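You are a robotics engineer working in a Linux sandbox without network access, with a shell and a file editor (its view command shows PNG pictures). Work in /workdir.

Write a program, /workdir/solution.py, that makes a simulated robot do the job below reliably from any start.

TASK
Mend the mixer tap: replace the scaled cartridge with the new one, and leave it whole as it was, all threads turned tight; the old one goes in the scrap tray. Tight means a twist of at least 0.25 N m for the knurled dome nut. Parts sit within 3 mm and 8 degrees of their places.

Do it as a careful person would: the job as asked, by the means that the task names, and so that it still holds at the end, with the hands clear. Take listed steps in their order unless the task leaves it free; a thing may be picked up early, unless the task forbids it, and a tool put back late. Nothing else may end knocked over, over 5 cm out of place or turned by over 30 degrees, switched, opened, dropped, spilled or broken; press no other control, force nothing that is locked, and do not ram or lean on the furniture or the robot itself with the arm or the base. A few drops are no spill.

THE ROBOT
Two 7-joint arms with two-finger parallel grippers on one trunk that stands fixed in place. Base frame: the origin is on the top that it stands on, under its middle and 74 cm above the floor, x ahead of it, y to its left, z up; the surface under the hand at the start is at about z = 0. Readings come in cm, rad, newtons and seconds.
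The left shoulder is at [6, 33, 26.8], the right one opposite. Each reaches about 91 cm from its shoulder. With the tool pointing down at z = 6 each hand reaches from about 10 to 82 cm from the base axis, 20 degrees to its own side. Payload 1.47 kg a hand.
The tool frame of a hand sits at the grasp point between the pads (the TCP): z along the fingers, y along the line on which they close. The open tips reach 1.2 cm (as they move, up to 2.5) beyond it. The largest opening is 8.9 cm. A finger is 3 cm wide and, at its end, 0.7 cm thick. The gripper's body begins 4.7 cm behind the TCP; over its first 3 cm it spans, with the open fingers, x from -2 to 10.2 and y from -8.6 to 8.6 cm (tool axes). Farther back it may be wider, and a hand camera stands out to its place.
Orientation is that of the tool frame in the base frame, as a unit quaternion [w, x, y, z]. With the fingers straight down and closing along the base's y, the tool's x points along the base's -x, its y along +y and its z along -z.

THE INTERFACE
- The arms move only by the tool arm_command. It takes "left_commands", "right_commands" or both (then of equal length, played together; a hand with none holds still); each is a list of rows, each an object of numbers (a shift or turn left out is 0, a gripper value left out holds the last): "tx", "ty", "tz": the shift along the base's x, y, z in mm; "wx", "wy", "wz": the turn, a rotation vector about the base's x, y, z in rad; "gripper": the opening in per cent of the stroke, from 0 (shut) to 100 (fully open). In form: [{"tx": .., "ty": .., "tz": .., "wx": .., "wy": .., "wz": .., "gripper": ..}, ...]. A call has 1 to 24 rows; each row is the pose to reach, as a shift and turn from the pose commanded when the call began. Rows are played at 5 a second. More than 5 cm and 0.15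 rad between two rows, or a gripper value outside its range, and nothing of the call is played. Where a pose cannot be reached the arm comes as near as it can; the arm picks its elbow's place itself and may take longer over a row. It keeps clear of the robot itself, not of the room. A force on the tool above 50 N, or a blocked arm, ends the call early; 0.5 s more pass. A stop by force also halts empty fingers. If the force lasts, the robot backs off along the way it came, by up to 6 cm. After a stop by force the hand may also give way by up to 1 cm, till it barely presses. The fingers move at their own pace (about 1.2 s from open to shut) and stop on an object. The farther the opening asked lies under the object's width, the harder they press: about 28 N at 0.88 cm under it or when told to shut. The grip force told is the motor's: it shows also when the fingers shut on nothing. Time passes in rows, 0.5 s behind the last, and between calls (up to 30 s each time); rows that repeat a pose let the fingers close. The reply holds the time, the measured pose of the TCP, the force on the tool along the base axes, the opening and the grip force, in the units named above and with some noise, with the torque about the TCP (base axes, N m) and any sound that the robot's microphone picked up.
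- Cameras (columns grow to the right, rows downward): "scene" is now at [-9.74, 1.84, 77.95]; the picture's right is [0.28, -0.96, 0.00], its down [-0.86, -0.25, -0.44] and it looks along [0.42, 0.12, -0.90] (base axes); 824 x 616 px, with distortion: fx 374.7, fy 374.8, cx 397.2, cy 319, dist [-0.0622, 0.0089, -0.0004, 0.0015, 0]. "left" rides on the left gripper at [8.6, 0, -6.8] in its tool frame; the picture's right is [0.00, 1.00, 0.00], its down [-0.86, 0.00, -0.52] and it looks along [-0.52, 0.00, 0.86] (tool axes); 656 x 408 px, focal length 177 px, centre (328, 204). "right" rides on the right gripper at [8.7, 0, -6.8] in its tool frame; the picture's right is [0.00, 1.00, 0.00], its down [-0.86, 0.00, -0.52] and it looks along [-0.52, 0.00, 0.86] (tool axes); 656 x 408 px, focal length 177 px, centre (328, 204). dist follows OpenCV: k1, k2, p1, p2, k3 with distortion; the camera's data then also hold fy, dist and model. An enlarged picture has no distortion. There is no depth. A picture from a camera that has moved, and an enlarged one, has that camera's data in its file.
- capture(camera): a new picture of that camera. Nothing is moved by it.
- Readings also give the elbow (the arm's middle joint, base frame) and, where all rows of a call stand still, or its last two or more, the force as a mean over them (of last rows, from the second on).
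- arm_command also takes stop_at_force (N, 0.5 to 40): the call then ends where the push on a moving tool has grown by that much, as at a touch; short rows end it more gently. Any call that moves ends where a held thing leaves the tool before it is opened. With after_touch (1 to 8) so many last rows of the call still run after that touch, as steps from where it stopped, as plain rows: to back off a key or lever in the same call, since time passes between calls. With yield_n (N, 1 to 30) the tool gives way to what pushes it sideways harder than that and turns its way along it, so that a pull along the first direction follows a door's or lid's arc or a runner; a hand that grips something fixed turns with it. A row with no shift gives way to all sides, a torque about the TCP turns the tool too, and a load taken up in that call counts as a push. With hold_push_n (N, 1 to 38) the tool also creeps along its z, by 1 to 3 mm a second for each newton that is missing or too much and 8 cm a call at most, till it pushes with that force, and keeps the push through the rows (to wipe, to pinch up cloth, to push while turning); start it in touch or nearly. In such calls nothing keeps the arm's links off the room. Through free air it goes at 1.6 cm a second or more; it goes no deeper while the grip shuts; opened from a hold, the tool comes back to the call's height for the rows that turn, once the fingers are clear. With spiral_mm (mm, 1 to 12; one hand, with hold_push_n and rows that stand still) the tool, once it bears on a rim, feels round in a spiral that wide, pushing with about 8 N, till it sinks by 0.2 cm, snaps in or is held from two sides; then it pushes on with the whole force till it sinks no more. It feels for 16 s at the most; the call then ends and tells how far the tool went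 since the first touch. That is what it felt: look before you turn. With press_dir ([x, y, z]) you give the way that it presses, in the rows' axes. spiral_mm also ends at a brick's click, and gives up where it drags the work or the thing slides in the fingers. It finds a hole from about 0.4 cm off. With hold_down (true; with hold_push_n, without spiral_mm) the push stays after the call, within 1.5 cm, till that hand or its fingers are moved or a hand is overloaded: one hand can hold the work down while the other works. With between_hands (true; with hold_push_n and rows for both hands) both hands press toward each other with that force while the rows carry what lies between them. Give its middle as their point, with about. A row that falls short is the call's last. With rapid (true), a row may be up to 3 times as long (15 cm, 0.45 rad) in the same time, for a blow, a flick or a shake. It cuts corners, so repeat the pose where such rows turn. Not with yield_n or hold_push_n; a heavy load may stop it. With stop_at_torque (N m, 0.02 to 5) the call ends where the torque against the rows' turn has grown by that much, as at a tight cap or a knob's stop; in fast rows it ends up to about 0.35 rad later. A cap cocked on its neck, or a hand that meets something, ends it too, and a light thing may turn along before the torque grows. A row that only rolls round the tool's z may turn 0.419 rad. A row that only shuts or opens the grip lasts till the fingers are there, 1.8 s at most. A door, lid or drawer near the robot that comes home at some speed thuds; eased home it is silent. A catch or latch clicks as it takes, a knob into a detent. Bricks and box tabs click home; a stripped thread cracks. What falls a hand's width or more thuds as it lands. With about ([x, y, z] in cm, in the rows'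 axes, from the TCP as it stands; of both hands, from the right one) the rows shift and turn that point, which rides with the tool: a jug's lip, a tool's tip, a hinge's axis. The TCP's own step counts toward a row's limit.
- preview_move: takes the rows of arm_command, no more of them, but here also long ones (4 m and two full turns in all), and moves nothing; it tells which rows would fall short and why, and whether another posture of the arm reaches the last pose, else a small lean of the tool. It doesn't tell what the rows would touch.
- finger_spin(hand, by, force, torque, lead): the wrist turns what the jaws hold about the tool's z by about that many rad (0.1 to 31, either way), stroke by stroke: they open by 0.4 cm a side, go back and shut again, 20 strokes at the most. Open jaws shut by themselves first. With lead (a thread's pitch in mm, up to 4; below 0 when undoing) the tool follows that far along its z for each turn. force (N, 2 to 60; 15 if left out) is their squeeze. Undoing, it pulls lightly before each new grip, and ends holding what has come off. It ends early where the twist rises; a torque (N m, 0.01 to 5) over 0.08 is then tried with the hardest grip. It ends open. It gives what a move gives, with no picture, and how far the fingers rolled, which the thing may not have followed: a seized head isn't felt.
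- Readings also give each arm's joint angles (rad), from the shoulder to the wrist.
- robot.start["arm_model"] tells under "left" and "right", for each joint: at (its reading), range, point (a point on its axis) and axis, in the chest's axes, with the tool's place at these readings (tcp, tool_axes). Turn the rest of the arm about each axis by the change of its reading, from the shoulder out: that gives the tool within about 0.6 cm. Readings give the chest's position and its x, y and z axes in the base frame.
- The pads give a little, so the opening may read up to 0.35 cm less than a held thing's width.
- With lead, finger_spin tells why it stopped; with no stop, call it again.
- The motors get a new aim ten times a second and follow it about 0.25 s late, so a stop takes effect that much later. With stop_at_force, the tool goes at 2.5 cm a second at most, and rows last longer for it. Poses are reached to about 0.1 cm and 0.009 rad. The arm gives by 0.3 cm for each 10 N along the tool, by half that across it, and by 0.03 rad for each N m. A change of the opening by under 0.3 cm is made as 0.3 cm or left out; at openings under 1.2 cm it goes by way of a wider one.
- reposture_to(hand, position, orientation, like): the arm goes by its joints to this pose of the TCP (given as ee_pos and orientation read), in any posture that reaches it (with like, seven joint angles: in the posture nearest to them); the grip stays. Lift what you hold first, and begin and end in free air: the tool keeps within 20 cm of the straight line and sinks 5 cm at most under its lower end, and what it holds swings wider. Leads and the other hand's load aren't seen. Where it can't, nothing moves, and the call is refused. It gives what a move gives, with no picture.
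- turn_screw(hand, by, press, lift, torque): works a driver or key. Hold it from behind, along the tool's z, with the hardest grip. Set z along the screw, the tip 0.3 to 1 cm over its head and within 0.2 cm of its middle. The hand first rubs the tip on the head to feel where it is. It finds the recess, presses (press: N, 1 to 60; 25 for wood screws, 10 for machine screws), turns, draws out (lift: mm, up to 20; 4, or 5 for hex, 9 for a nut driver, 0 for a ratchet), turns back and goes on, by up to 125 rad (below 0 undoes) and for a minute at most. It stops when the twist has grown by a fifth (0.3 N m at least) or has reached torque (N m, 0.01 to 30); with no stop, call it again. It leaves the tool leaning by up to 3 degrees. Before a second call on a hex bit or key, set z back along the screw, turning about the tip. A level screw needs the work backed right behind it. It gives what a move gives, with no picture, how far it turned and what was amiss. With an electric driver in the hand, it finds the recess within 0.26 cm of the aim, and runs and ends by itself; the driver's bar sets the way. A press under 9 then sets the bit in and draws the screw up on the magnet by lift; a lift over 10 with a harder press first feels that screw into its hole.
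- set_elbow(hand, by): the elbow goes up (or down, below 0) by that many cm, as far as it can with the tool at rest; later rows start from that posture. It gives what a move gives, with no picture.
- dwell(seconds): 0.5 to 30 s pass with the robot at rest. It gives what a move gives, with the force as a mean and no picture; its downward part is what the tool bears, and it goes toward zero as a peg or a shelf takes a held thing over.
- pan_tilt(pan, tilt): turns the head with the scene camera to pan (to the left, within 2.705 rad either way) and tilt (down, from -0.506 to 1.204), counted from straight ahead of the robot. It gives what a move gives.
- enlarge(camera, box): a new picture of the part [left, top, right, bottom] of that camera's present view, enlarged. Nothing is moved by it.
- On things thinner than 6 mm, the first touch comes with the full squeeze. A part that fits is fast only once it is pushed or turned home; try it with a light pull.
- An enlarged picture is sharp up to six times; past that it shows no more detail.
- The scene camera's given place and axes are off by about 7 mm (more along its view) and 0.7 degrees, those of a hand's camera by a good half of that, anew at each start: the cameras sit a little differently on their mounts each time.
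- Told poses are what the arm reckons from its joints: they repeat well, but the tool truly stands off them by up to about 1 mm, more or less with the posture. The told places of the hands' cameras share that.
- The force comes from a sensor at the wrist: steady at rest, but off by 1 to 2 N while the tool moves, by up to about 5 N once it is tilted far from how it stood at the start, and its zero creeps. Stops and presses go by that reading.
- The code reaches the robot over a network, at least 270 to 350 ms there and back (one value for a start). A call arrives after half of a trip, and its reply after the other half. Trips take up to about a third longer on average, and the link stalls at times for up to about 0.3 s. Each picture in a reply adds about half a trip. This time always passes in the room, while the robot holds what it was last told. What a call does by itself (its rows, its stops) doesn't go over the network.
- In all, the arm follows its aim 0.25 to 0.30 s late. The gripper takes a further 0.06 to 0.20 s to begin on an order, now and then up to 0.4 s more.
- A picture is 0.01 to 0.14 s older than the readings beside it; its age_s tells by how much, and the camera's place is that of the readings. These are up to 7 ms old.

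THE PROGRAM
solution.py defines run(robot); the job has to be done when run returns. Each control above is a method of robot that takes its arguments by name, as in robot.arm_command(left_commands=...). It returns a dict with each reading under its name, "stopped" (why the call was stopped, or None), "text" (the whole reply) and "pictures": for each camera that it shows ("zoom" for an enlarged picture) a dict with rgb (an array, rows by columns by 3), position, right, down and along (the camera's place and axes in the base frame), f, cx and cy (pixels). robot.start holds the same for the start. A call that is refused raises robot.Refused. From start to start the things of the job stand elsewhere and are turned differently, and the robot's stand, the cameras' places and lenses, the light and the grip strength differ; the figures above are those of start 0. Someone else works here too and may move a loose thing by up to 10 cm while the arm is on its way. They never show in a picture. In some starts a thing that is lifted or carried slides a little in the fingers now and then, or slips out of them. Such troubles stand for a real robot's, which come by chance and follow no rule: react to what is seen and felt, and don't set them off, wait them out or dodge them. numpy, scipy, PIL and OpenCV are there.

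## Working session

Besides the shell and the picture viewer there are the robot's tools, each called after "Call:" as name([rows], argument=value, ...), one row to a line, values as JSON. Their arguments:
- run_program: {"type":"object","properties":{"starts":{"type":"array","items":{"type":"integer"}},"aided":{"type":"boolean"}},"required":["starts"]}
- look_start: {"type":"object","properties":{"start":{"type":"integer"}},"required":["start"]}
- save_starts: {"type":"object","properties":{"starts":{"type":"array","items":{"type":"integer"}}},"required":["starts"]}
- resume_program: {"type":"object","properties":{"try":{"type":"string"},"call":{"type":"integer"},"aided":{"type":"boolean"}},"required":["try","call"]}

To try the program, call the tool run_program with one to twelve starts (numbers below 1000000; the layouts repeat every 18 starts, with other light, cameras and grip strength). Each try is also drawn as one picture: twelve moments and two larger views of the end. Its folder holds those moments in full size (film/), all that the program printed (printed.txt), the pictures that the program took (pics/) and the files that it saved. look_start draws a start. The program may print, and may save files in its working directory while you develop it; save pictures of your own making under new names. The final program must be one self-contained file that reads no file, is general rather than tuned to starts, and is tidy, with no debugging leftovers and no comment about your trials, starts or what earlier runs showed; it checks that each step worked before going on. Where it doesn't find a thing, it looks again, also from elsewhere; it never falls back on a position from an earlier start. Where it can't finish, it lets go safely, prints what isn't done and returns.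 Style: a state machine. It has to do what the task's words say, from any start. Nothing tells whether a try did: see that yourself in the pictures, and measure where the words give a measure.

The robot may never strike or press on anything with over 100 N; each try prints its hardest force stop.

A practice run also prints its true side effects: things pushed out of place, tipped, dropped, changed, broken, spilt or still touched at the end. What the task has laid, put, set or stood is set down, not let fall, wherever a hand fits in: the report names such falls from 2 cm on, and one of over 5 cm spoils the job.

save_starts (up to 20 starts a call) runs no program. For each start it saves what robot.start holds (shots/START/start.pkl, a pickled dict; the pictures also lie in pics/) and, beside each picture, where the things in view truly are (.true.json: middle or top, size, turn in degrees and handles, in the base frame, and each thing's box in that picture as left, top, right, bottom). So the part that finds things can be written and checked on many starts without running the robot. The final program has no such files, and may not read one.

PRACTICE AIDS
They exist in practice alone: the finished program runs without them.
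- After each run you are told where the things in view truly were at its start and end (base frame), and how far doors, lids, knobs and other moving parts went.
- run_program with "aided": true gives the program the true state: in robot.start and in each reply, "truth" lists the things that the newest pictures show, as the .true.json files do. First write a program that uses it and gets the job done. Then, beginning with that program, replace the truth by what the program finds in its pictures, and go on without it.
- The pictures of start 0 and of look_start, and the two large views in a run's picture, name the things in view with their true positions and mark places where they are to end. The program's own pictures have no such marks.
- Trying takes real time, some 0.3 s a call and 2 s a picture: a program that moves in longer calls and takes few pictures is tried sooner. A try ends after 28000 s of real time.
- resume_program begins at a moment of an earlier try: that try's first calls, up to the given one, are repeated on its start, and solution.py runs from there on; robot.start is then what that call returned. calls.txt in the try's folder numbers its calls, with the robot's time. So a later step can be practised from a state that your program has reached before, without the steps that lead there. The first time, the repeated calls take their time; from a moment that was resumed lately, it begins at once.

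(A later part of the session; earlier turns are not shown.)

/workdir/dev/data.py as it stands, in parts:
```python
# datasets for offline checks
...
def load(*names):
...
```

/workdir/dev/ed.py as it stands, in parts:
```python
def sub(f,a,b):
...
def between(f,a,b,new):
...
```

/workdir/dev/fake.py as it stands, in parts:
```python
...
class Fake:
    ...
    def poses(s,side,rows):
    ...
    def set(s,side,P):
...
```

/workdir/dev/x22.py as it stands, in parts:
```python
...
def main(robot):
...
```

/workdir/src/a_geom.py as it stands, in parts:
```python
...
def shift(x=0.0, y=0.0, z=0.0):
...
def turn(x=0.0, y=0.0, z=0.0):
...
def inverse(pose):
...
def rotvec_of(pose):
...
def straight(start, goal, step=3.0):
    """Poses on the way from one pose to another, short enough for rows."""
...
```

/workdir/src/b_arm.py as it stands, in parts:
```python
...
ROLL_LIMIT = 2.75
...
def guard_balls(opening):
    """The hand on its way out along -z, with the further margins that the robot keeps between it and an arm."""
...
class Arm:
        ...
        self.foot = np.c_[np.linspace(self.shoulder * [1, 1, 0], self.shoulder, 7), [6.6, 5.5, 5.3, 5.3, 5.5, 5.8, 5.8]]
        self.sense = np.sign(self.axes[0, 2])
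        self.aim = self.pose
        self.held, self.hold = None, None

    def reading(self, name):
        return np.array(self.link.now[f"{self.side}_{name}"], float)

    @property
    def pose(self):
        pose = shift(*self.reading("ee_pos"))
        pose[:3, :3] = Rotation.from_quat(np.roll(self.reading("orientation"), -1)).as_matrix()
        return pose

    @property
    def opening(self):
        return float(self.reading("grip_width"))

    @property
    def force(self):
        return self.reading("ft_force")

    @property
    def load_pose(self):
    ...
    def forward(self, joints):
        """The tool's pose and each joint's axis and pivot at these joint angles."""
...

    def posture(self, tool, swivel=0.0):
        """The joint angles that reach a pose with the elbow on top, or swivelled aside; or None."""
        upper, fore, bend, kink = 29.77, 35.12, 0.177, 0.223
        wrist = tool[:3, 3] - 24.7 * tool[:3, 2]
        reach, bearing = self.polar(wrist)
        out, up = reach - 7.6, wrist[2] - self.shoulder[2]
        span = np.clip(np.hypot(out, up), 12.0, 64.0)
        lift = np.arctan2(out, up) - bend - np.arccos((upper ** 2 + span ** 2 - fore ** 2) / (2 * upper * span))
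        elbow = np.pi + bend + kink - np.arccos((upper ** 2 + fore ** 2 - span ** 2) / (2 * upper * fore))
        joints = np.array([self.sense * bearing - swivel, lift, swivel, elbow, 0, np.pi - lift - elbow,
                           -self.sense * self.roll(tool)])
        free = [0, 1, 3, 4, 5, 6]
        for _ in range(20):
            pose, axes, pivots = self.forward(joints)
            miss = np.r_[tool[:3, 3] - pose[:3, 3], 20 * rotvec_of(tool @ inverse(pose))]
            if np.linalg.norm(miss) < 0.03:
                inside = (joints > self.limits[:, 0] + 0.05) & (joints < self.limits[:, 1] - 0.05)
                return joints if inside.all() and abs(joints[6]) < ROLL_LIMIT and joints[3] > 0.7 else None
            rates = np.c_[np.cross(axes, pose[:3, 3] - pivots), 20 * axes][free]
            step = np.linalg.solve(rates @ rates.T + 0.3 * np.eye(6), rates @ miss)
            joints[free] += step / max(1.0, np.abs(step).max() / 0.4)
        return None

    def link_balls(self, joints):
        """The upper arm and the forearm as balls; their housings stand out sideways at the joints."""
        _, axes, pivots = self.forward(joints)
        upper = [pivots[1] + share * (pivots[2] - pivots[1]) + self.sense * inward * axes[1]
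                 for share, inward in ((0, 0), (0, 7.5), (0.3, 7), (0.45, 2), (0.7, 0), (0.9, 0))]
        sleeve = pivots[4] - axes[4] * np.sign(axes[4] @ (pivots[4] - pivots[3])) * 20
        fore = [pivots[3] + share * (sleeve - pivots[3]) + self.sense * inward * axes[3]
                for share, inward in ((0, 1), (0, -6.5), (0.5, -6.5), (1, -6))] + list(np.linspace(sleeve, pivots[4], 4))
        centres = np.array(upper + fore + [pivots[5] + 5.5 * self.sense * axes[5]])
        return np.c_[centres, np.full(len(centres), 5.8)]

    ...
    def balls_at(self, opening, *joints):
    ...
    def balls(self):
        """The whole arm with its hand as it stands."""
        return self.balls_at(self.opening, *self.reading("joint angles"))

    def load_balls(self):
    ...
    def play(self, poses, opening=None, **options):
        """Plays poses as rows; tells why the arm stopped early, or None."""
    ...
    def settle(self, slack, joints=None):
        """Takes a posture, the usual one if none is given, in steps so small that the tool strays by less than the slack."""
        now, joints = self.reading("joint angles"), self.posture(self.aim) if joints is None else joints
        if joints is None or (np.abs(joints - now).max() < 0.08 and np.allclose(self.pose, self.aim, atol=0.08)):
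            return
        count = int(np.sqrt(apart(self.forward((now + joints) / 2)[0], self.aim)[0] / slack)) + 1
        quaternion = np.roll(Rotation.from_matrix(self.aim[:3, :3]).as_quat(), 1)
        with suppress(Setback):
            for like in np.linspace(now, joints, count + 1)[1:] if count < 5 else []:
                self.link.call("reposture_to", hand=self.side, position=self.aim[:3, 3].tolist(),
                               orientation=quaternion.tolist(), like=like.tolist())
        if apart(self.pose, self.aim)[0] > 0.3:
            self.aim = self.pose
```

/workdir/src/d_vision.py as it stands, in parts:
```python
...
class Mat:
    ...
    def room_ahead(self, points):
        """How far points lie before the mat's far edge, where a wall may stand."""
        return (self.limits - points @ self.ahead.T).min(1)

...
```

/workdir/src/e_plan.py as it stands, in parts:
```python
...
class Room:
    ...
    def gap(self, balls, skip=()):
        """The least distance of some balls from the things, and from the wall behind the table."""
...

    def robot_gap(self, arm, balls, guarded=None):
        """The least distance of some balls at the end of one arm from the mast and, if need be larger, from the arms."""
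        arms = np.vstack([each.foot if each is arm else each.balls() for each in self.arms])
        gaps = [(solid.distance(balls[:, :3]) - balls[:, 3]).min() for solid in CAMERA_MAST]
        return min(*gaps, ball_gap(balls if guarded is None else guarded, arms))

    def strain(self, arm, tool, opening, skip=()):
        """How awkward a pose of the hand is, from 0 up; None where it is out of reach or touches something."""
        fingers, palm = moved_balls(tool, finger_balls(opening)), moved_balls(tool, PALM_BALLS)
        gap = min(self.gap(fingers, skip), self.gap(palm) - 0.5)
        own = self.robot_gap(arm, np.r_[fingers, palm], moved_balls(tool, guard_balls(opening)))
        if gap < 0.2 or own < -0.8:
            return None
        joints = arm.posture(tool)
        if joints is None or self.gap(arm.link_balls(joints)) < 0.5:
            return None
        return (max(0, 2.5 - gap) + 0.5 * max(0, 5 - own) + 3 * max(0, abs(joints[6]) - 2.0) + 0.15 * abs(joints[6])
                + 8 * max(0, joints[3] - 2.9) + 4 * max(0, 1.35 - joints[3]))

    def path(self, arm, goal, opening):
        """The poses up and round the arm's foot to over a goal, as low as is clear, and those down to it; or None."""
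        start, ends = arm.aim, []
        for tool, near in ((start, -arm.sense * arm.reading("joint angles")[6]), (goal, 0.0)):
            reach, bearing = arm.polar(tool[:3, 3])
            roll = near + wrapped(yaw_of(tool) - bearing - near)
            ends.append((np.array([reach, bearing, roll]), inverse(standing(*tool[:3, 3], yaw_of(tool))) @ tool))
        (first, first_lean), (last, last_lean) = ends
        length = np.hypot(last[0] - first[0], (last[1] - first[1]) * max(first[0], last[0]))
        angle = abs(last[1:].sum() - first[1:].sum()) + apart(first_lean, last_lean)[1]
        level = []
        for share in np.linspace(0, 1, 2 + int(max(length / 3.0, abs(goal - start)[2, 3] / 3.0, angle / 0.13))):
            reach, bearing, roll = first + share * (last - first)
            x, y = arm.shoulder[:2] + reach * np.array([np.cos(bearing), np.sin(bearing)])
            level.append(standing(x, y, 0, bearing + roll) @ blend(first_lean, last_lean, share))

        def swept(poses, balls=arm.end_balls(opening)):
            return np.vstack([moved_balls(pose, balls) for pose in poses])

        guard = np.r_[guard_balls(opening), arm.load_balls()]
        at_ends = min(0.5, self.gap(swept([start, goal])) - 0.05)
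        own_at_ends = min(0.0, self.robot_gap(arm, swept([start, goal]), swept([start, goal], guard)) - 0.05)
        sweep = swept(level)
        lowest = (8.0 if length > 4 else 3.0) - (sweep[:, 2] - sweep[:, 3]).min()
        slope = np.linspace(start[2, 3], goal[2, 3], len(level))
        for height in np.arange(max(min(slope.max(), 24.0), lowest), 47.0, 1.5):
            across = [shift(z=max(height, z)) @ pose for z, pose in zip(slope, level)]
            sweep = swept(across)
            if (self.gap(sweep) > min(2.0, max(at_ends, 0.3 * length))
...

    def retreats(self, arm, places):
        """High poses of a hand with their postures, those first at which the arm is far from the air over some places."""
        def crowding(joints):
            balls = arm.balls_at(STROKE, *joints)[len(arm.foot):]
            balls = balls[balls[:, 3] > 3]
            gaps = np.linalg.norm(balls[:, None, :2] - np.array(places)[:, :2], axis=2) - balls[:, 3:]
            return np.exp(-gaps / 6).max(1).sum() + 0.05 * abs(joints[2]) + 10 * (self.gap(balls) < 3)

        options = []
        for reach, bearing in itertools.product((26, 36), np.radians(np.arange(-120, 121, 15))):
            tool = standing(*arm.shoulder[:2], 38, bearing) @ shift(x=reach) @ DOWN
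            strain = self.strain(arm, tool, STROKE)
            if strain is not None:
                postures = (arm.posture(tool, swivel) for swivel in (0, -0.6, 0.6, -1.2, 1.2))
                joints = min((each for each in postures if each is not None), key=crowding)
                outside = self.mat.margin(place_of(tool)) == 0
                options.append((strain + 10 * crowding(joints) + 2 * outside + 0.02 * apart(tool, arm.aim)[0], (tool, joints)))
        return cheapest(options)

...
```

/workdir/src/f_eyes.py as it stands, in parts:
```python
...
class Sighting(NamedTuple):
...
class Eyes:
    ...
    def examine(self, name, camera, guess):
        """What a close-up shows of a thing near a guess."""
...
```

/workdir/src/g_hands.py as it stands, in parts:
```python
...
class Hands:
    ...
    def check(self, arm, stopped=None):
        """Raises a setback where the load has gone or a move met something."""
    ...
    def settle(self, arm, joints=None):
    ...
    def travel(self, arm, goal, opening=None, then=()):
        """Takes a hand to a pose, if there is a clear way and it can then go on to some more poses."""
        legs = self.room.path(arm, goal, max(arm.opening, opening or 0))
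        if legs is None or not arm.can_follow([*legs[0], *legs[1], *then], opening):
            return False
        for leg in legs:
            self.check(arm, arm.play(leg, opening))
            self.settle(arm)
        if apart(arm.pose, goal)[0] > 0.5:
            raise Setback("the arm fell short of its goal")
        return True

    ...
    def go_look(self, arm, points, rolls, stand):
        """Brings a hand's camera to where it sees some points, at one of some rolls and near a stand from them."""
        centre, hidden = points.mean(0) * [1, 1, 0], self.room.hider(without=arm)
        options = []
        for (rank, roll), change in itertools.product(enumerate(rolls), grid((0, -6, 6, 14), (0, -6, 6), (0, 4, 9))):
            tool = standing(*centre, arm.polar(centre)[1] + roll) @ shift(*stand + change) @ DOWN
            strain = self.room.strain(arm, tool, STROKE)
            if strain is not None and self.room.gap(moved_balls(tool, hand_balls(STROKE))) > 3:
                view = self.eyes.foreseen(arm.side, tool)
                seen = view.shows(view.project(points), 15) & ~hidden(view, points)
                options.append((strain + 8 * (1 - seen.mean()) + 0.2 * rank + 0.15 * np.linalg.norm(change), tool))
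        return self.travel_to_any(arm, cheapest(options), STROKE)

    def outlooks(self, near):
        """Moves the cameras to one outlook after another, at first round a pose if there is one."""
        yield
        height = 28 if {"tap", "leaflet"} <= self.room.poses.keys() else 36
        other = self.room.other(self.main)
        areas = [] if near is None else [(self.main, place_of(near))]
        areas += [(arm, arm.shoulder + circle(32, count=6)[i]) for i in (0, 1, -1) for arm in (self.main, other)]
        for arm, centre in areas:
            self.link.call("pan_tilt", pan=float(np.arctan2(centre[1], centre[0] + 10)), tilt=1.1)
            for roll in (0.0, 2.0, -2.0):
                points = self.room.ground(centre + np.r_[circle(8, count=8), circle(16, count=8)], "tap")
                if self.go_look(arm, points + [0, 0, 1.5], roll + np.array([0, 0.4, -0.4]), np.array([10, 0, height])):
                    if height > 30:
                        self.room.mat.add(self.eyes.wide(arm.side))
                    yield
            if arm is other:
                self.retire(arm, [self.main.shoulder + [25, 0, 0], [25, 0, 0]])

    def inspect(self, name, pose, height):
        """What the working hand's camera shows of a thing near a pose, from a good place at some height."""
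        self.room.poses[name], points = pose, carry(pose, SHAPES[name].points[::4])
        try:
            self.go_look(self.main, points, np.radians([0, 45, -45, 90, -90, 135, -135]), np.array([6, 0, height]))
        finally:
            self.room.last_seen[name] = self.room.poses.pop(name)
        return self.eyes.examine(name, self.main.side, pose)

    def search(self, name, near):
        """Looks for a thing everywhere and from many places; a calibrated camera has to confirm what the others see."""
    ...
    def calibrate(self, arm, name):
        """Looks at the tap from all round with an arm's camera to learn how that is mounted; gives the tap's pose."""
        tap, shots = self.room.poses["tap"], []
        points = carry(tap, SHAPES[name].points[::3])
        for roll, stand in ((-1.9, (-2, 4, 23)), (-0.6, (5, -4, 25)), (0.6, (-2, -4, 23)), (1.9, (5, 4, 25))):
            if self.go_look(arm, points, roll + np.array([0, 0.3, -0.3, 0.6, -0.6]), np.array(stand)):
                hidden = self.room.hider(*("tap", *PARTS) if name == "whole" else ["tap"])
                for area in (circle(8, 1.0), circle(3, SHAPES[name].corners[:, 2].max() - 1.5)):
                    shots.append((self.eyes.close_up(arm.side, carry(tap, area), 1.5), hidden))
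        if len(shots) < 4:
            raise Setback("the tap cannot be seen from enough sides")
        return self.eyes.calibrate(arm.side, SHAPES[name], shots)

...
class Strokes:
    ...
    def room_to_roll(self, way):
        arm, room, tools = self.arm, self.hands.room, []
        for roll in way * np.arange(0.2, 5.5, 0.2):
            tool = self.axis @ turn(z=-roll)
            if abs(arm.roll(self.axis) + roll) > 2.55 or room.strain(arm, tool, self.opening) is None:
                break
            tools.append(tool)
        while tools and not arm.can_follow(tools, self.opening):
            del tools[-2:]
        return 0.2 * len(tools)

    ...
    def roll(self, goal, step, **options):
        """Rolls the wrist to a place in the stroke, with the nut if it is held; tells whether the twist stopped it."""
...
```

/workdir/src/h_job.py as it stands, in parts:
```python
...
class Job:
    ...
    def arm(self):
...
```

```bash
cd /workdir; cat dev/drift.py; echo ------; cat dev/gaps.py; echo ------; cat dev/ed.py; echo -----; cat dev/hooks.py; ls runs
```

```text
from vis import *
import replay
def moves(name):
    L=replay.logof(name); st=replay.unpack(L[0][2]); l,room,eyes=world(st); prev=st; out=[]
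    for i,(n,a,r) in enumerate(L):
        if n=='arm_command' and not r.get('stopped'):
            arm=room.arms['left_commands' in a]; rows=a[arm.side+'_commands']
            j0,j1=np.array(prev[arm.side+'_joint angles']),np.array(r[arm.side+'_joint angles'])
            if len(rows)>=5 and np.abs(j1-j0)[:6].max()>.4:
                T=arm.forward(j0)[0]; ps=[]
                for w in rows:
                    P=turn(w['wx'],w['wy'],w['wz'])@T; P[:3,3]=T[:3,3]+np.array([w['tx'],w['ty'],w['tz']])/10; ps.append(P)
                out.append((name,i,arm,j0,j1,ps))
        if 'left_ee_pos' in r: prev=r
    return out
def sim(arm,j,ps,W=np.ones(7),pull=0,rest=None):
    j=j.copy()
    for P in ps:
        for _ in range(2):
            pose,axes,piv=arm.forward(j); miss=np.r_[P[:3,3]-pose[:3,3],20*rotvec_of(P@inverse(pose))]
            J=np.c_[np.cross(axes,pose[:3,3]-piv),20*axes].T
            j+=W*(J.T@np.linalg.solve(J*W@J.T+.3*np.eye(6),miss))
    return j
if __name__=='__main__':
    M=sum((moves(n) for n in sys.argv[1:]),[]); pickle.dump([(n,i,a.side,j0,j1,ps) for n,i,a,j0,j1,ps in M],open('moves.pkl','wb'))
    E=np.array([(j1[2]-j0[2],sim(a,j0,ps)[2]-j0[2]) for n,i,a,j0,j1,ps in M])
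    print(len(M),'rms drift',E[:,0].std(),'rms err',(E[:,0]-E[:,1]).std(),'max',np.abs(E[:,0]-E[:,1]).max())
    for k in np.argsort(-np.abs(E[:,0]-E[:,1]))[:8]: print(M[k][:2],E[k],M[k][3],M[k][4])
    for k in np.argsort(-np.abs(E[:,0]))[:8]: print(M[k][:2],E[k])
------
from vis import *
import replay
def run(name):
    L=replay.logof(name); st=replay.unpack(L[0][2]); l,room,eyes=world(st)
    for c in CAMERAS: room.mat.add(View(st['pictures'][c]))
    S=pickle.load(open(glob.glob(f'/workdir/runs/{name}*/seen.pkl')[0],'rb')); leaf=[s[3]['leaflet'] for s in S if 'leaflet' in s[3]][-1]
    out={}
    for arm in room.arms:
        best=[]; last=None
        for i,(n,a,r) in enumerate(L):
            j=r.get(arm.side+'_joint angles')
            if j is None or j==last: continue
            last=j; b=arm.link_balls(np.array(j))[2:]
            best.append(((room.mat.room_ahead(b[:,:3])-b[:,3]).min(),SHAPES['leaflet'].gap(carry(inverse(leaf),b[:,:3]),b[:,3],15),abs(j[2]),i,n[:3],bool(r.get('stopped') and 'blocked' in r['stopped'])))
        w=min(best); f=min(best,key=lambda x:x[1]); d=max(best,key=lambda x:x[2])
        out[arm.side[0]]=f"wall {w[0]:.1f}@{w[3]} leaf {f[1]:.1f}@{f[3]} swivel {d[2]:.2f}@{d[3]}"+''.join(f' B{x[0]:.1f}' for x in best if x[5])
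    print(name,out,flush=True)
for n in sys.argv[1:]: run(n)
------
def sub(f,a,b):
    f=f if '/' in f else [x for x in __import__('glob').glob('/workdir/src/*.py') if x.split('/')[-1].startswith(f)][0]
    s=open(f).read(); assert s.count(a)==1,(f,a,s.count(a)); open(f,'w').write(s.replace(a,b))
def between(f,a,b,new):
    f=f if '/' in f else [x for x in __import__('glob').glob('/workdir/src/*.py') if x.split('/')[-1].startswith(f)][0]
    s=open(f).read(); assert s.count(a)==1,(f,a,s.count(a)); i=s.index(a); j=s.index(b,i+len(a)) if b else len(s); open(f,'w').write(s[:i]+new+s[j:])
-----


# ---- dev hooks
import pickle, traceback, time
np.set_printoptions(precision=2, suppress=True, linewidth=190, legacy='1.25')
LOG, TRUTH, NOW, CAP = [], {}, [0.0], [1500]
TN = {'lever': 'tap lever', 'nut': 'knurled dome nut', 'old': 'scaled cartridge', 'new': 'new cartridge', 'tray': 'scrap tray', 'leaflet': 'leaflet'}
def say(*a): print(f"[{len(LOG)} t{NOW[0]:.0f}]", *a)
def packed(r):
    return {**r, 'pictures': {k: {**p, 'rgb': cv2.imencode('.png', p['rgb'])[1]} for k, p in r['pictures'].items()}}
def note(r):
    NOW[0] = r.get('t', NOW[0])
    if r['pictures']:
        TRUTH.clear(); TRUTH.update({t['name']: t for t in r.get('truth', [])})
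def off(name, P):
    t = TRUTH.get(TN.get(name))
    if P is None: return ''
    txt = f"at {place_of(P)} yaw {np.degrees(yaw_of(P)):.0f} tilt {np.degrees(tilt_of(P)):.0f}"
    if t is None: return txt
    c = carry(P, SHAPES[name].corners); mid = (c.min(0) + c.max(0)) / 2 if t.get('tilt', 0) > 3 else carry(P, SHAPES[name].middle)
    d = np.r_[mid[:2] - t['centre'][:2], c[:, 2].min() - t['foot_top_z'][0]]
    dy = np.degrees(wrapped(yaw_of(P) - np.radians(t['yaw']), PERIOD.get(name, np.pi)))
    return txt + f" | err {d} {dy:.0f}deg truetilt {t.get('tilt')}" + (' BAD' if np.abs(d).max() > 0.3 and name != 'leaflet' else '')
def wrap(cls, name, after=None, before=None):
    old = getattr(cls, name)
    def new(s, *a, **k):
        if before: before(s, *a, **k)
        r = old(s, *a, **k)
        if after: after(r, s, *a, **k)
        return r
    setattr(cls, name, new)
def after_call(r, s, name, **a):
    LOG.append((name, a, packed(r))); note(r)
    if NOW[0] > CAP[0]: raise RuntimeError('dev time cap')
    heard = [l for l in r['text'].splitlines() if l.startswith('heard')]
    side = a.get('hand') or ('left' if 'left_commands' in a else 'right')
    if name == 'preview_move' and 'fall short' in r['text']: say('   preview:', r['text'].splitlines()[0][:170])
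    elif r.get('stopped') or heard:
        say('   ', name, side, 'stopped:', r.get('stopped'), heard, 'p', r.get(side + '_ee_pos'), 'F', r.get(side + '_ft_force'), 'w', r.get(side + '_grip_width'))
wrap(Link, 'call', after_call)
SEEN = []
def record(kind):
    def f(s, *a):
        SEEN.append((kind, len(LOG), [x.side if isinstance(x, Arm) else x for x in a], dict(s.room.poses), {x.side: (x.held, x.hold and tuple(x.hold)) for x in s.room.arms}, dict(s.corrections), list(s.link.pictures)))
    return f
for _n in ('examine', 'measure_load', 'seek'): wrap(Eyes, _n, before=record(_n))
wrap(Eyes, 'examine', lambda r, s, n, c, g: say(f"  examine {n} {c} merit {r.merit:.2f}", off(n, r.pose)))
wrap(Eyes, 'seek', lambda r, s, n, g, d: say(f"  seek {n} merit {r.merit:.2f}"))
wrap(Eyes, 'measure_load', lambda r, s, a: say(f"  load {a.held} seen {r}", off(a.held, a.load_pose)))
wrap(Eyes, 'shows_mat', lambda r, s, *a: r or say("  NO MAT"))
wrap(Eyes, 'calibrate', lambda r, s, side, sh, shots: say(f"  calibrated {side} {len(shots)} tap {place_of(r)} {np.degrees(yaw_of(r)):.1f}", TRUTH.get(TN['nut'], {}).get('centre'), TRUTH.get(TN['lever'], {}).get('yaw'), place_of(s.corrections[side]), np.degrees(rotvec_of(s.corrections[side]))))
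wrap(Hands, 'close_on', lambda r, s, a, n, g: say(f" {a.side} took {n} lean {np.degrees(lean_of(a.pose)):.0f} roll {a.roll(a.pose):.1f} w {a.opening} square {g.square}"))
wrap(Hands, 'lower', lambda r, s, a, p, f: say(f"  lowered {a.held} to {place_of(p)} left {r:.2f}"))
wrap(Hands, 'press', lambda r, s, a, e: say(f"  pressed to {place_of(a.pose)}"))
wrap(Strokes, 'roll', lambda r, s, g, step, **k: s.arm.held and say(f"   stroke done {s.done:.2f} of {s.first:.1f}..{s.last:.1f} turned {s.turned:.2f} M {s.arm.reading('moment')} F {s.arm.force} j {s.arm.reading('joint angles')[2::2]}"))
for _n in [*STEPS, 'take_stock', 'withdraw']: wrap(Job, _n, before=lambda s, _n=_n: say('==', _n, f'cpu {time.process_time():.0f}'))
def run(robot):
    LOG.append(('start', {}, packed(robot.start))); note(robot.start)
    try: main(robot)
    except Exception: print(traceback.format_exc()[-1500:])
    finally:
        say('END', f'cpu {time.process_time():.0f}'); pickle.dump(LOG, open('log.pkl', 'wb')); pickle.dump(SEEN, open('seen.pkl', 'wb')); print('\n' * 1500)
def main(robot): Job(robot).run()
002_start1
003_start17
004_start3
005_start3
006_start3
007_start3
008_start3
009_start3
010_start3
011_start14
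011_start3
012_start14
012_start3
013_start14
013_start3
014_start0
014_start10
014_start12
014_start5
015_start12
016_start5
017_start0
018_start0
018_start1
018_start15
018_start16
019_start5
020_start5
021_start0
021_start13
021_start17
021_start2
022_start0
022_start10
022_start11
022_start12
022_start14
022_start23
022_start3
022_start4
022_start6
022_start7
022_start8
022_start9
023_start0
023_start11
023_start14
023_start18
023_start32
023_start36
023_start41
023_start47
024_start0
025_start0
025_start18
025_start20
025_start28
026_start12
026_start18
026_start3
026_start5
026_start7
026_start9
027_start10
027_start15
027_start6
027_start7
```

```bash
cd /workdir; cat dev/fake.py; echo ------; cat dev/x22.py; echo -----; cat dev/x21.py; cat dev/pr.sh
```

```text
# kinematic stand-in for the robot: checks planning and job logic offline (vision = truth)
import sys,time,copy,traceback; sys.path.insert(0,'/workdir/dev')
import vis; from vis import *
G=Job.run.__globals__
class Fake:
    class Refused(Exception): pass
    def __init__(s,n,verbose=False):
        s.start=shot(n); s.now={k:v for k,v in s.start.items()}; l=StillLink(s.start); s.model={a:Arm(l,a) for a in('left','right')}
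        s.cmd={a:m.pose for a,m in s.model.items()}; s.t=0; s.calls=Counter(); s.verbose=verbose
        lay=layout(n); s.true={k:lay[k] for k in('tap','tray','new','leaflet') if k in lay}
        if 'tray' not in s.true: s.true['tray']={4:standing(25,3,0,.3),9:standing(40,-45,0,.3),15:standing(20,0,0,.3)}[n%18]
        for k in('old','nut','lever'): s.true[k]=s.true['tap']@shift(z=SEAT_HEIGHT[k])
        s.true['whole']=s.true['tap']; s.mingap=99
    def reply(s,text='',stopped=None): return {**s.now,'t':s.t,'text':text,'stopped':stopped,'pictures':{}}
    def poses(s,side,rows):
        out=[]
        for r in rows:
            P=turn(r['wx'],r['wy'],r['wz'])@s.cmd[side]; P[:3,3]=s.cmd[side][:3,3]+np.array([r['tx'],r['ty'],r['tz']])/10; out.append(P)
        return out
    def set(s,side,P):
        s.cmd[side]=P; s.now[side+'_ee_pos']=list(P[:3,3]); s.now[side+'_orientation']=list(np.roll(Rotation.from_matrix(P[:3,:3]).as_quat(),1))
        j=s.model[side].posture(P)
        if j is not None: s.now[side+'_joint angles']=list(j)
    def arm_command(s,left_commands=None,right_commands=None,**o):
        side='left' if left_commands else 'right'; rows=left_commands or right_commands; ps=s.poses(side,rows); s.t+=.2*len(rows)+.8
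        for a,b in zip([s.cmd[side]]+ps,ps):
            d,an=apart(a,b)
            if d>5 or an>(.419 if abs(a[2,2]-b[2,2])<1e-3 and d<.1 else .15): raise s.Refused(f'row too long {d:.1f} {an:.2f}')
        s.set(side,ps[-1])
        if 'gripper' in rows[-1]: s.now[side+'_grip_width']=rows[-1]['gripper']*STROKE/100 or s.width
        return s.reply()
    def preview_move(s,left_commands=None,right_commands=None):
        side='left' if left_commands else 'right'; ps=s.poses(side,left_commands or right_commands); s.t+=.3
        old=G['ROLL_LIMIT']; G['ROLL_LIMIT']=3.0; bad=[p for p in ps[::2]+ps[-1:] if apart(p,s.model[side].rest_tool)[0]>12 and s.model[side].posture(p) is None]; G['ROLL_LIMIT']=old
        if bad and s.verbose: print('      preview short',place_of(bad[0]))
        s.calls['short']+=bool(bad)
        return s.reply('fall short' if bad else 'ok')
    def reposture_to(s,hand,like,**k): s.t+=1; s.now[hand+'_joint angles']=like; return s.reply()
    def dwell(s,seconds): return s.reply()
    def pan_tilt(s,**k): return s.reply()
def install(job,fake,events):
    room,eyes,hands=job.room,job.eyes,job.hands; true=fake.true
    def sighting(name,guess):
        P=true[name]
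        if guess is not None: P=min((P@turn(z=a) for a in ALIKE_TURNS.get(name,[0])),key=lambda e:apart(e,guess)[1])
        return Sighting(.9,P)
    eyes.wide=lambda c:View(fake.start['pictures'][c]); eyes.close_up=lambda *a:None
    eyes.examine=lambda n,c,g:sighting(n,g) if apart(true[n],g)[0]<4 else Sighting(0,g); eyes.seek=lambda n,g,d:sighting(n,g)
    eyes.shows_mat=lambda *a:True; eyes.measure_load=lambda a:True
    eyes.calibrate=lambda side,sh,shots:(eyes.calibrated.add(side),fake.calls.update(shots=len(shots)),true['tap'])[2]
    close_on=hands.close_on
    def close(arm,name,grip):
        fake.width=grip.width; close_on(arm,name,grip); fake.width=0
        if fake.verbose: print(f'   {fake.t:.0f} {arm.side} takes {name} at',place_of(true[name]),'tilt',round(np.degrees(tilt_of(true[name]))),'lean',round(np.degrees(lean_of(arm.pose))),'roll',round(arm.roll(arm.pose),1),'w',grip.width)
    hands.close_on=close
    def feel(arm,goal,force,step=.3):
        down=arm.held and goal[2,3]<arm.aim[2,3]-.5
        arm.line(shift(z=1.0)@goal if down else goal,step); return bool(down) or force==3
    hands.feel=feel; hands.press=lambda arm,enough:job.link.sounds.append('heard: snap')
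    def und(s): fake.calls[f'range{s.way} {s.last-s.first:.1f}']=round(s.arm.roll(s.axis),1); s.roll(s.last,.4); fake.width=5.25; s.grip_anew(); fake.width=0; return .5
    G['Strokes'].undo=G['Strokes'].tighten=und
    release=hands.release
    def rel(arm):
        n=arm.held; P=arm.load_pose
        if not room.over_tap(P):
            t=np.degrees(tilt_of(P)); m=carry(P,SHAPES[n].middle); z=room.ground([m],n)[0,2]
            if t<35: Q=turn(z=yaw_of(P))
            elif n=='lever': Q=min(TOPPLED[n],key=lambda r:apart(r,P)[1])
            else: Q=level_stance(n,P)
            P=shift(*m[:2],z)@SHAPES[n].grounded(Q@shift(*-np.zeros(3)))
        true[n]=P; release(arm); fake.calls['puts']+=1
        if fake.verbose: print(f'   {fake.t:.0f} puts {n} at',place_of(P),'tilt',round(np.degrees(tilt_of(arm.aim@inverse(np.eye(4))))),round(np.degrees(tilt_of(P))))
    hands.release=rel
    for state,f in events.items():
        def wrap(state=state,f=f,old=getattr(job,state),done=[]):
            if not done: done.append(1); f(job,fake)
            return old()
        setattr(job,state,wrap)
def play(n,events={},verbose=False):
    fake=Fake(n,verbose); fake.width=0; job=Job(fake); install(job,fake,events); t0=time.time(); out=[]
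    G['print']=lambda *a:(out.append(' '.join(map(str,a))),verbose and print(*a))
    try: job.run()
    except Exception: out.append(traceback.format_exc()[-900:])
    print(n,job.arm.side,'idle',place_of(job.room.other(job.arm).pose),job.room.other(job.arm).reading('joint angles')[:3],f'sim {fake.t:.0f}s cpu {time.time()-t0:.0f}s',dict(fake.calls),out[:3],out[3:][-1:],flush=True)
    return job,fake
if __name__=='__main__':
    for n in map(int,sys.argv[1:]): play(n,verbose=len(sys.argv)<4)
------

# staged toppling: lays parts over on purpose, to practise standing them up again
CAP[0] = 1500
TILTS = {'lever back': turn(x=-2.05), 'lever side': turn(y=1.15), 'lever side2': turn(y=-1.15), 'nut back': turn(x=2.25), 'nut side': turn(x=1.55), 'new side': turn(x=1.3), 'new side2': turn(y=1.3)}
def topple(job, kind, rng):
    hands, room, arm = job.hands, job.room, job.arm
    name = kind.split()[0]; target = SHAPES[name].grounded(TILTS[kind])
    def pose_for(grip):
        for h in np.arange(0.5, 10, .5):
            pose = shift(z=h) @ target
            if lean_of(pose @ grip.tool) < 1.25 and clears_ground(shift(z=-0.5) @ pose @ grip.tool, grip.width): return pose
    def rate(grip):
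        p = pose_for(grip)
        return None if p is None else carry(p, SHAPES[name].middle)[2] + 3 * lean_of(p @ grip.tool) + rng.uniform(0, 2)
    if not hands.take(arm, name, rate): say('cannot topple', kind); return
    hands.lift(arm)
    options = [p for _, p in itertools.islice(room.placings(arm, name, arm.hold, pose_for(arm.hold), room.free_spots(arm, name), 5), 20)]
    placed = hands.bring_over(arm, [options[i] for i in rng.permutation(len(options))], 7.5)
    hands.move(arm, placed @ arm.hold.tool); hands.release(arm); say('TOPPLED', kind, off(name, room.poses[name]))
    room.last_seen[name] = room.poses.pop(name)
def erect(job, name):
    for visit in range(5):
        try:
            job.take_stock()
            job.hands.fetch(name, lambda grip: next(job.room.seatings(job.arm, name, grip), [None])[0] if grip.square else None)
            say('ERECTED', name); job.hands.park(job.arm); return
        except Setback as e: say('Setback', e)
    say('FAILED', name)
def main(robot):
    rng = np.random.default_rng(int(robot.start['pictures']['scene']['rgb'].sum()) + SEED)
    job = Job(robot); job.survey(); job.measure_tap(); job.remove_lever()
    kinds = [str(k) for k in rng.permutation(KINDS)]; say('plan', kinds)
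    for kind in kinds:
        try:
            job.take_stock()
            if kind.startswith('nut'): job.remove_nut()
            topple(job, kind, rng)
        except Setback as e: say('Setback in topple', e)
        erect(job, kind.split()[0])
    job.withdraw()
SEED, KINDS = 0, ['lever back', 'lever side', 'nut back', 'new side', 'new side2']
-----

# staged drops: lets go of parts on purpose while they are carried, to practise the recovery
CAP[0] = 2600
PLAN, WAY = {}, {'left': 0.0, 'state': None}
_play, _close = Arm.play, Hands.close_on
def close_on(s, arm, name, grip):
    _close(s, arm, name, grip); WAY['left'] = 0.0
Hands.close_on = close_on
def play(arm, poses, opening=None, **options):
    limit = PLAN.get((WAY['state'], arm.held))
    if limit is not None and not options and opening is None:
        way, last = WAY['left'], arm.aim
        for i, pose in enumerate(poses):
            way += apart(pose, last)[0]; last = pose
            if way > limit:
                del PLAN[WAY['state'], arm.held]
                _play(arm, poses[:i] + [poses[i]]); say('DROP', arm.held, place_of(arm.load_pose))
                _play(arm, [arm.aim], arm.opening + 2.5); _play(arm, [arm.aim] * 2); _play(arm, [arm.aim], 0)
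                return 'the held thing left the tool'
        WAY['left'] = way
    return _play(arm, poses, opening, **options)
Arm.play = play
for _n in STEPS: wrap(Job, _n, before=lambda s, _n=_n: WAY.update(state=_n))
def main(robot):
    rng = np.random.default_rng(int(robot.start['pictures']['scene']['rgb'].sum()) + SEED)
    keys = [('remove_lever', 'lever'), ('remove_nut', 'nut'), ('scrap_old', 'old'), ('fit_cartridge', 'new'), ('fit_nut', 'nut'), ('fit_lever', 'lever')]
    for k in rng.choice(6, 3, replace=False): PLAN[keys[k]] = rng.uniform(3, 14) if k < 3 else rng.uniform(6, 25)
    say('plan', PLAN)
    Job(robot).run()
SEED = 0
#!/bin/sh
# pr.sh RUNDIR [grep pattern]
grep -v '^$' /workdir/runs/$1/printed.txt | sed -e 's/stopped in row \([0-9]*\) ([a-z]* hand): /row \1: /' -e 's/the force on the tool changed by as much as was asked.*tool got/TOUCH/' -e 's/; the commanded pose is now the measured one//' -e 's/arm_command //' -e 's/ \[\] / /' | grep -E "${2:-.}" | cut -c1-200
```

```bash
cd /workdir/dev; python - <<'E'
from ed import *
sub('b','''    @property
    def force(self):
        return self.reading("ft_force")
''','''    @property
    def joints(self):
        return self.reading("joint angles")

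    @property
    def force(self):
        return self.reading("ft_force")
''')
between('b','''        free = [0, 1, 3, 4, 5, 6]
''','''    def link_balls''','''        for _ in range(20):
            joints, miss = self.nearer(joints, tool, free=[0, 1, 3, 4, 5, 6])
            if miss < 0.1:
                inside = (joints > self.limits[:, 0] + 0.05) & (joints < self.limits[:, 1] - 0.05)
                return joints if inside.all() and abs(joints[6]) < ROLL_LIMIT and joints[3] > 0.7 else None
        return None

''')
sub('b','''    def posture(self, tool, swivel=0.0):''','''    def nearer(self, joints, tool, free=slice(7)):
        """The joint angles after the least motion of some joints toward a pose, and how far that was off before."""
        pose, axes, pivots = self.forward(joints)
        miss, step = np.r_[tool[:3, 3] - pose[:3, 3], 20 * rotvec_of(tool @ inverse(pose))], np.zeros(7)
        rates = np.c_[np.cross(axes, pose[:3, 3] - pivots), 20 * axes][free]
        step[free] = rates @ np.linalg.solve(rates.T @ rates + 0.3 * np.eye(6), miss)
        return joints + step / max(1.0, np.abs(step).max() / 0.4), np.linalg.norm(miss)

    def course(self, poses):
        """The joint angles by which the robot will follow some poses: it lets the elbow drift aside."""
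        joints = self.joints
        for pose in poses:
            for _ in range(2):
                joints, _ = self.nearer(joints, pose)
            yield joints

    def posture(self, tool, swivel=0.0):''')
sub('b','''self.balls_at(self.opening, *self.reading("joint angles"))''','''self.balls_at(self.opening, *self.joints)''')
sub('b','''now, joints = self.reading("joint angles"), self.posture''','''now, joints = self.joints, self.posture''')
sub('d','''        """How far points lie before the mat's far edge, where a wall may stand."""
        return (self.limits - points @ self.ahead.T).min(1)''','''        """How far points lie before a wall that may stand at the mat's far edge, with what juts out from it."""
        return (self.limits - points @ self.ahead.T).min(1) - 3.5''')
sub('e','''-arm.sense * arm.reading("joint angles")[6]''','''-arm.sense * arm.joints[6]''')
between('e','''        joints = arm.posture(tool)
        if joints is None or''','''    def path''','''        joints = arm.posture(tool)
        if joints is None or (links := self.link_gap(arm, joints)) < 0.5:
            return None
        return (max(0, 2.5 - gap) + 0.5 * max(0, 5 - own) + 0.5 * max(0, 4 - links) + 0.15 * abs(joints[6])
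                + 3 * max(0, abs(joints[6]) - 2.0) + 8 * max(0, joints[3] - 2.9) + 4 * max(0, 1.35 - joints[3]))

    def stage(self, arm, poses):
        """The first of some poses, as far as an arm may follow them before its elbow has to be put back on top."""
        for count, joints in enumerate(arm.course(poses), 1):
            if abs(joints[2]) > max(0.15, self.link_gap(arm, joints) / 8):
                return poses[:count]
        return poses

    def links_pass(self, arm, poses):
        """Whether an arm's links stay off the things and the wall on a way, with the elbow on top."""
        least = min(0.5, self.link_gap(arm, arm.joints) - 0.5)
        return all(self.link_gap(arm, joints) > least for joints in map(arm.posture, poses[::2]) if joints is not None)

''')
sub('e','''    def robot_gap(self''','''    def link_gap(self, arm, joints):
        return self.gap(arm.link_balls(joints))

    def robot_gap(self''')
between('e','''        guard = np.r_[guard_balls(opening), arm.load_balls()]
''','''    def retreats''','''        guard, ends = np.r_[guard_balls(opening), arm.load_balls()], swept([start, goal])
        at_ends = min(0.5, self.gap(ends) - 0.05)
        own_at_ends = min(0.0, self.robot_gap(arm, ends, swept([start, goal], guard)) - 0.05)
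        wanted = min(2.0, max(at_ends, 0.3 * length), self.gap(ends + [0, 0, 50, 0]) - 0.05)
        sweep = swept(level)
        lowest = (8.0 if length > 4 else 3.0) - (sweep[:, 2] - sweep[:, 3]).min()
        slope = np.linspace(start[2, 3], goal[2, 3], len(level))
        for height in np.arange(max(min(slope.max(), 24.0), lowest), 47.0, 1.5):
            across = [shift(z=max(height, z)) @ pose for z, pose in zip(slope, level)]
            sweep = swept(across)
            if self.gap(sweep) > wanted and self.robot_gap(arm, sweep, swept(across, guard)) > own_at_ends:
                up, down = straight(start, across[0]), straight(across[-1], goal)
                clear = self.gap(swept(up + down)) >= at_ends and self.links_pass(arm, up + across + down)
                return (up + across[1:], down) if clear else None
        return None

''')
sub('g','''        for leg in legs:
            self.check(arm, arm.play(leg, opening))
            self.settle(arm)
''','''        for leg in legs:
            while stage := self.room.stage(arm, leg):
                self.check(arm, arm.play(stage, opening))
                self.settle(arm)
                leg = leg[len(stage):]
''')
between('g','''        arm, room, tools = self.arm, self.hands.room, []
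''','''        while tools and not''','''        arm, room, tools = self.arm, self.hands.room, []
        rolls = way * np.arange(0.2, 5.5, 0.2)
        rolled = [self.axis @ turn(z=-roll) for roll in rolls if abs(arm.roll(self.axis) + roll) < 2.55]
        for tool, joints in zip(rolled, arm.course(rolled)):
            if room.strain(arm, tool, self.opening) is None or room.link_gap(arm, joints) < 0.3:
                break
            tools.append(tool)
''')
sub('g','''        try:
            self.go_look(self.main, points, np.radians([0, 45, -45, 90, -90, 135, -135]), np.array([6, 0, height]))
        finally:
            self.room.last_seen[name] = self.room.poses.pop(name)
        return self.eyes.examine(name, self.main.side, pose)
''','''        try:
            placed = self.go_look(self.main, points, np.radians([0, 45, -45, 90, -90, 135, -135]), [6, 0, height])
        finally:
            self.room.last_seen[name] = self.room.poses.pop(name)
        merit, pose = self.eyes.examine(name, self.main.side, pose)
        return Sighting(merit if placed else 0.7 * merit, pose)
''')
sub('g','''shift(*stand + change)''','''shift(*change + stand)''')
sub('g','''np.array([10, 0, height])):''','''[10, 0, height]):''')
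sub('g','''-0.6]), np.array(stand)):''','''-0.6]), stand):''')
E
grep -n "joint angles" /workdir/src/*.py; cat vis.py | head -40
```

```text
/workdir/src/b_arm.py:106:        return self.reading("joint angles")
/workdir/src/b_arm.py:127:        """The tool's pose and each joint's axis and pivot at these joint angles."""
/workdir/src/b_arm.py:136:        """The joint angles after the least motion of some joints toward a pose, and how far that was off before."""
/workdir/src/b_arm.py:144:        """The joint angles by which the robot will follow some poses: it lets the elbow drift aside."""
/workdir/src/b_arm.py:152:        """The joint angles that reach a pose with the elbow on top, or swivelled aside; or None."""
import sys,time; sys.path.insert(0,'/workdir/dev')
from data import *
globals().update(load(*[os.path.basename(f)[:-3] for f in sorted(glob.glob('/workdir/src/*.py'))]))
np.set_printoptions(precision=2,suppress=True,linewidth=190,legacy='1.25')
class StillLink:
    def __init__(s,start): s.now=start; s.pictures=dict(start['pictures']); s.sounds=[]
def world(start):
    l=StillLink(start); arms=[Arm(l,s) for s in ('right','left')]; room=Room(arms); return l,room,Eyes(l,room)
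def draw(view,items,hidden=lambda v,p:np.zeros(len(p),bool),k=1.0,text=''):
    im=cv2.resize(np.ascontiguousarray(view.rgb[...,::-1]),None,fx=k,fy=k,interpolation=cv2.INTER_CUBIC)
    for n,P in items:
        sh=SHAPES[n] if isinstance(n,str) else n
        p,t=sh.edges(carry(inverse(P),view.eye)); p=carry(P,p); t=t@P[:3,:3].T
        if not len(p): continue
        ok=~hidden(view,p)
        for u in view.project(p[ok]): cv2.circle(im,tuple(np.round(((u+.5)*k-.5)*16).astype(int).clip(-30000,30000)),int(16*1.2),(0,255,255),-1,cv2.LINE_AA,4)
    cv2.putText(im,text,(3,16),cv2.FONT_HERSHEY_SIMPLEX,0.6,(255,0,255),2)
    return im
def sheet(ims,cols,out='/workdir/dev/m.png',w=None):
    w=w or ims[0].shape[1]; ims=[cv2.resize(i,(w,int(w*i.shape[0]/i.shape[1])),interpolation=cv2.INTER_AREA) for i in ims]
    h=max(i.shape[0] for i in ims); ims=[np.pad(i,((0,h-i.shape[0]),(0,0),(0,0))) for i in ims]
    while len(ims)%cols: ims.append(np.zeros_like(ims[0]))
    cv2.imwrite(out,np.vstack([np.hstack(ims[k:k+cols]) for k in range(0,len(ims),cols)]))
def err(n,P,T):
    d=min((inverse(T)@P@turn(z=a) for a in ALIKE_TURNS.get(n,[0,np.pi] if n=='tray' else [0])),key=lambda d:np.linalg.norm(rotvec_of(d)))
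    return f"{carry(P,SHAPES[n].middle)-carry(T,SHAPES[n].middle)}{np.degrees(rotvec_of(d)).round(0)}"
```

```bash
cd /workdir/dev; python - <<'E'
from ed import *
sub('e','start, ends = arm.aim, []','start, polars = arm.aim, []')
sub('e','            ends.append((np.array([reach, bearing, roll])','            polars.append((np.array([reach, bearing, roll])')
sub('e','(last, last_lean) = ends','(last, last_lean) = polars')
sub('/workdir/dev/fake.py','''        s.set(side,ps[-1])
''','''        j=np.array(s.now[side+'_joint angles']); m=s.model[side]
        for P in ps:
            for _ in range(3): j=m.nearer(j,P)[0]
            if hasattr(s,'room') and s.room.mat.limits.any(): s.mingap=min(s.mingap,s.room.link_gap(m,j))
            s.calls['swivel']=max(s.calls['swivel'],round(abs(j[2]),2))
        s.set(side,ps[-1]); s.now[side+'_joint angles']=list(j); s.calls['moves']+=1
''')
sub('/workdir/dev/fake.py',"s.t+=1; s.now[hand+'_joint angles']=like;","s.t+=1; s.calls['rep']+=1; s.now[hand+'_joint angles']=like;")
sub('/workdir/dev/fake.py',"true=fake.true\n","true=fake.true; fake.room=room\n")
sub('/workdir/dev/fake.py',"f'sim {fake.t:.0f}s cpu","f'gap {fake.mingap:.1f} sim {fake.t:.0f}s cpu")
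E
(python fake.py 0 1 2 3 4 5 6 7 8 > /tmp/f1.txt 2>&1 &) ; python fake.py 9 10 11 12 13 14 15 16 17 > /tmp/f2.txt 2>&1; sleep 8; cat /tmp/f1.txt /tmp/f2.txt | cut -c1-330
```

```text
0 right idle [18.99 55.51 38.  ] [ 0.32 -1.11 -0.6 ] gap 6.0 sim 233s cpu 12s {'short': 0, 'swivel': 0.61, 'moves': 120, 'rep': 13, 'shots': 8, 'puts': 7, 'range1 1.4': -1.6, 'range-1 1.4': -1.6} ['The dome nut withstands 0.50 N m.', 'The tap is mended.'] []
1 left idle [ 31.11 -26.27  38.  ] [ 0.22 -0.71  0.03] gap 6.0 sim 259s cpu 11s {'short': 0, 'swivel': 0.52, 'moves': 134, 'rep': 16, 'shots': 8, 'puts': 8, 'range1 5.0': 0.1, 'range-1 5.0': 0.1} ['The dome nut withstands 0.50 N m.', 'The tap is mended.'] []
2 right idle [28.52 46.01 38.  ] [ 0.84 -1.1  -0.6 ] gap 6.0 sim 237s cpu 9s {'short': 0, 'swivel': 0.47, 'moves': 120, 'rep': 19, 'shots': 8, 'puts': 7, 'range1 4.8': -0.0, 'range-1 4.8': -0.0} ['The dome nut withstands 0.50 N m.', 'The tap is mended.'] []
3 right idle [24.39 51.37 38.  ] [ 0.58 -1.11 -0.6 ] gap 6.0 sim 244s cpu 8s {'short': 0, 'swivel': 0.77, 'moves': 121, 'rep': 18, 'shots': 8, 'puts': 7, 'range1 5.0': 0.1, 'range-1 5.0': 0.1} ['The dome nut withstands 0.50 N m.', 'The tap is mended.'] []
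4 left idle [ 31.11 -26.26  38.  ] [ 0.26 -0.71 -0.  ] gap 6.0 sim 270s cpu 10s {'short': 0, 'swivel': 0.68, 'moves': 134, 'rep': 20, 'shots': 8, 'puts': 8, 'range1 5.0': 0.1, 'range-1 5.0': 0.1} ['The dome nut withstands 0.50 N m.', 'The tap is mended.'] []
5 right idle [40.77 23.67 38.  ] [ 0.26 -0.38 -0.  ] gap 6.0 sim 237s cpu 14s {'short': 0, 'swivel': 0.65, 'moves': 121, 'rep': 17, 'shots': 8, 'puts': 7, 'range1 4.8': -0.0, 'range-1 4.8': -0.0} ['The dome nut withstands 0.50 N m.', 'The tap is mended.'] []
6 right idle [31.1  26.27 38.  ] [ 0.26 -0.71  0.  ] gap 6.0 sim 248s cpu 8s {'short': 0, 'swivel': 0.59, 'moves': 122, 'rep': 17, 'shots': 8, 'puts': 7, 'range1 5.0': -0.3, 'range-1 5.0': -0.3} ['The dome nut withstands 0.50 N m.', 'The tap is mended.'] []
7 left idle [ 31.11 -26.26  38.  ] [ 0.21 -0.71  0.03] gap 6.0 sim 237s cpu 8s {'short': 0, 'swivel': 0.55, 'moves': 121, 'rep': 15, 'shots': 8, 'puts': 7, 'range1 5.0': 0.1, 'range-1 5.0': 0.1} ['The dome nut withstands 0.50 N m.', 'The tap is mended.'] []
8 left idle [-0.74 -7.89 38.  ] [ 0.47 -1.1   0.6 ] gap 3.7 sim 241s cpu 8s {'short': 0, 'swivel': 0.5, 'moves': 120, 'rep': 18, 'shots': 8, 'puts': 7, 'range1 5.0': 0.1, 'range-1 5.0': 0.1} ['The dome nut withstands 0.50 N m.', 'The tap is mended.'] []
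9 right idle [28.52 19.97 38.  ] [ 0.52 -0.71 -0.  ] gap 6.0 sim 235s cpu 8s {'short': 0, 'swivel': 0.63, 'moves': 120, 'rep': 17, 'shots': 8, 'puts': 7, 'range1 5.0': -0.1, 'range-1 5.0': -0.1} ['The dome nut withstands 0.50 N m.', 'The tap is mended.'] []
10 right idle [28.52 46.   38.  ] [ 0.84 -1.1  -0.6 ] gap 6.0 sim 232s cpu 8s {'short': 0, 'swivel': 0.56, 'moves': 120, 'rep': 16, 'shots': 8, 'puts': 7, 'range1 4.8': 0.0, 'range-1 4.8': 0.0} ['The dome nut withstands 0.50 N m.', 'The tap is mended.'] []
11 right idle [28.5  19.99 38.  ] [ 0.52 -0.71 -0.  ] gap 6.0 sim 231s cpu 8s {'short': 0, 'swivel': 0.65, 'moves': 118, 'rep': 17, 'shots': 8, 'puts': 7, 'range1 5.0': -0.1, 'range-1 5.0': -0.1} ['The dome nut withstands 0.50 N m.', 'The tap is mended.'] []
12 right idle [31.13 39.74 38.  ] [ 1.11 -1.11 -0.6 ] gap 6.0 sim 240s cpu 29s {'short': 0, 'swivel': 0.75, 'moves': 120, 'rep': 20, 'shots': 8, 'puts': 7, 'range1 4.8': 0.0, 'range-1 4.8': 0.0} ['The dome nut withstands 0.50 N m.', 'The tap is mended.'] []
13 right idle [31.11 26.26 38.  ] [ 0.26 -0.71 -0.  ] gap 6.0 sim 283s cpu 9s {'short': 0, 'swivel': 0.77, 'moves': 138, 'rep': 22, 'shots': 8, 'puts': 8, 'range1 5.0': -0.3, 'range-1 5.0': -0.3} ['The dome nut withstands 0.50 N m.', 'The tap is mended.'] []
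14 right idle [31.11 26.28 38.  ] [ 0.26 -0.71 -0.  ] gap 6.0 sim 263s cpu 9s {'short': 0, 'swivel': 0.7, 'moves': 134, 'rep': 18, 'shots': 8, 'puts': 8, 'range1 5.0': 0.1, 'range-1 5.0': 0.1} ['The dome nut withstands 0.50 N m.', 'The tap is mended.'] []
15 right idle [24.38 51.38 38.  ] [ 0.59 -1.11 -0.6 ] gap 5.3 sim 246s cpu 8s {'short': 0, 'swivel': 0.53, 'moves': 121, 'rep': 20, 'shots': 8, 'puts': 7, 'range1 5.0': 0.1, 'range-1 5.0': 0.1} ['The dome nut withstands 0.50 N m.', 'The tap is mended.'] []
16 right idle [28.51 46.   38.  ] [ 0.85 -1.11 -0.6 ] gap 6.0 sim 240s cpu 10s {'short': 0, 'swivel': 0.53, 'moves': 121, 'rep': 19, 'shots': 8, 'puts': 7, 'range1 5.0': -0.1, 'range-1 5.0': -0.1} ['The dome nut withstands 0.50 N m.', 'The tap is mended.'] []
17 left idle [ 19.   -55.52  38.  ] [ 0.32 -1.11 -0.6 ] gap 6.0 sim 235s cpu 7s {'short': 0, 'swivel': 0.63, 'moves': 119, 'rep': 17, 'shots': 8, 'puts': 7, 'range1 5.0': -0.5, 'range-1 5.0': -0.5} ['The dome nut withstands 0.50 N m.', 'The tap is mended.'] []
```

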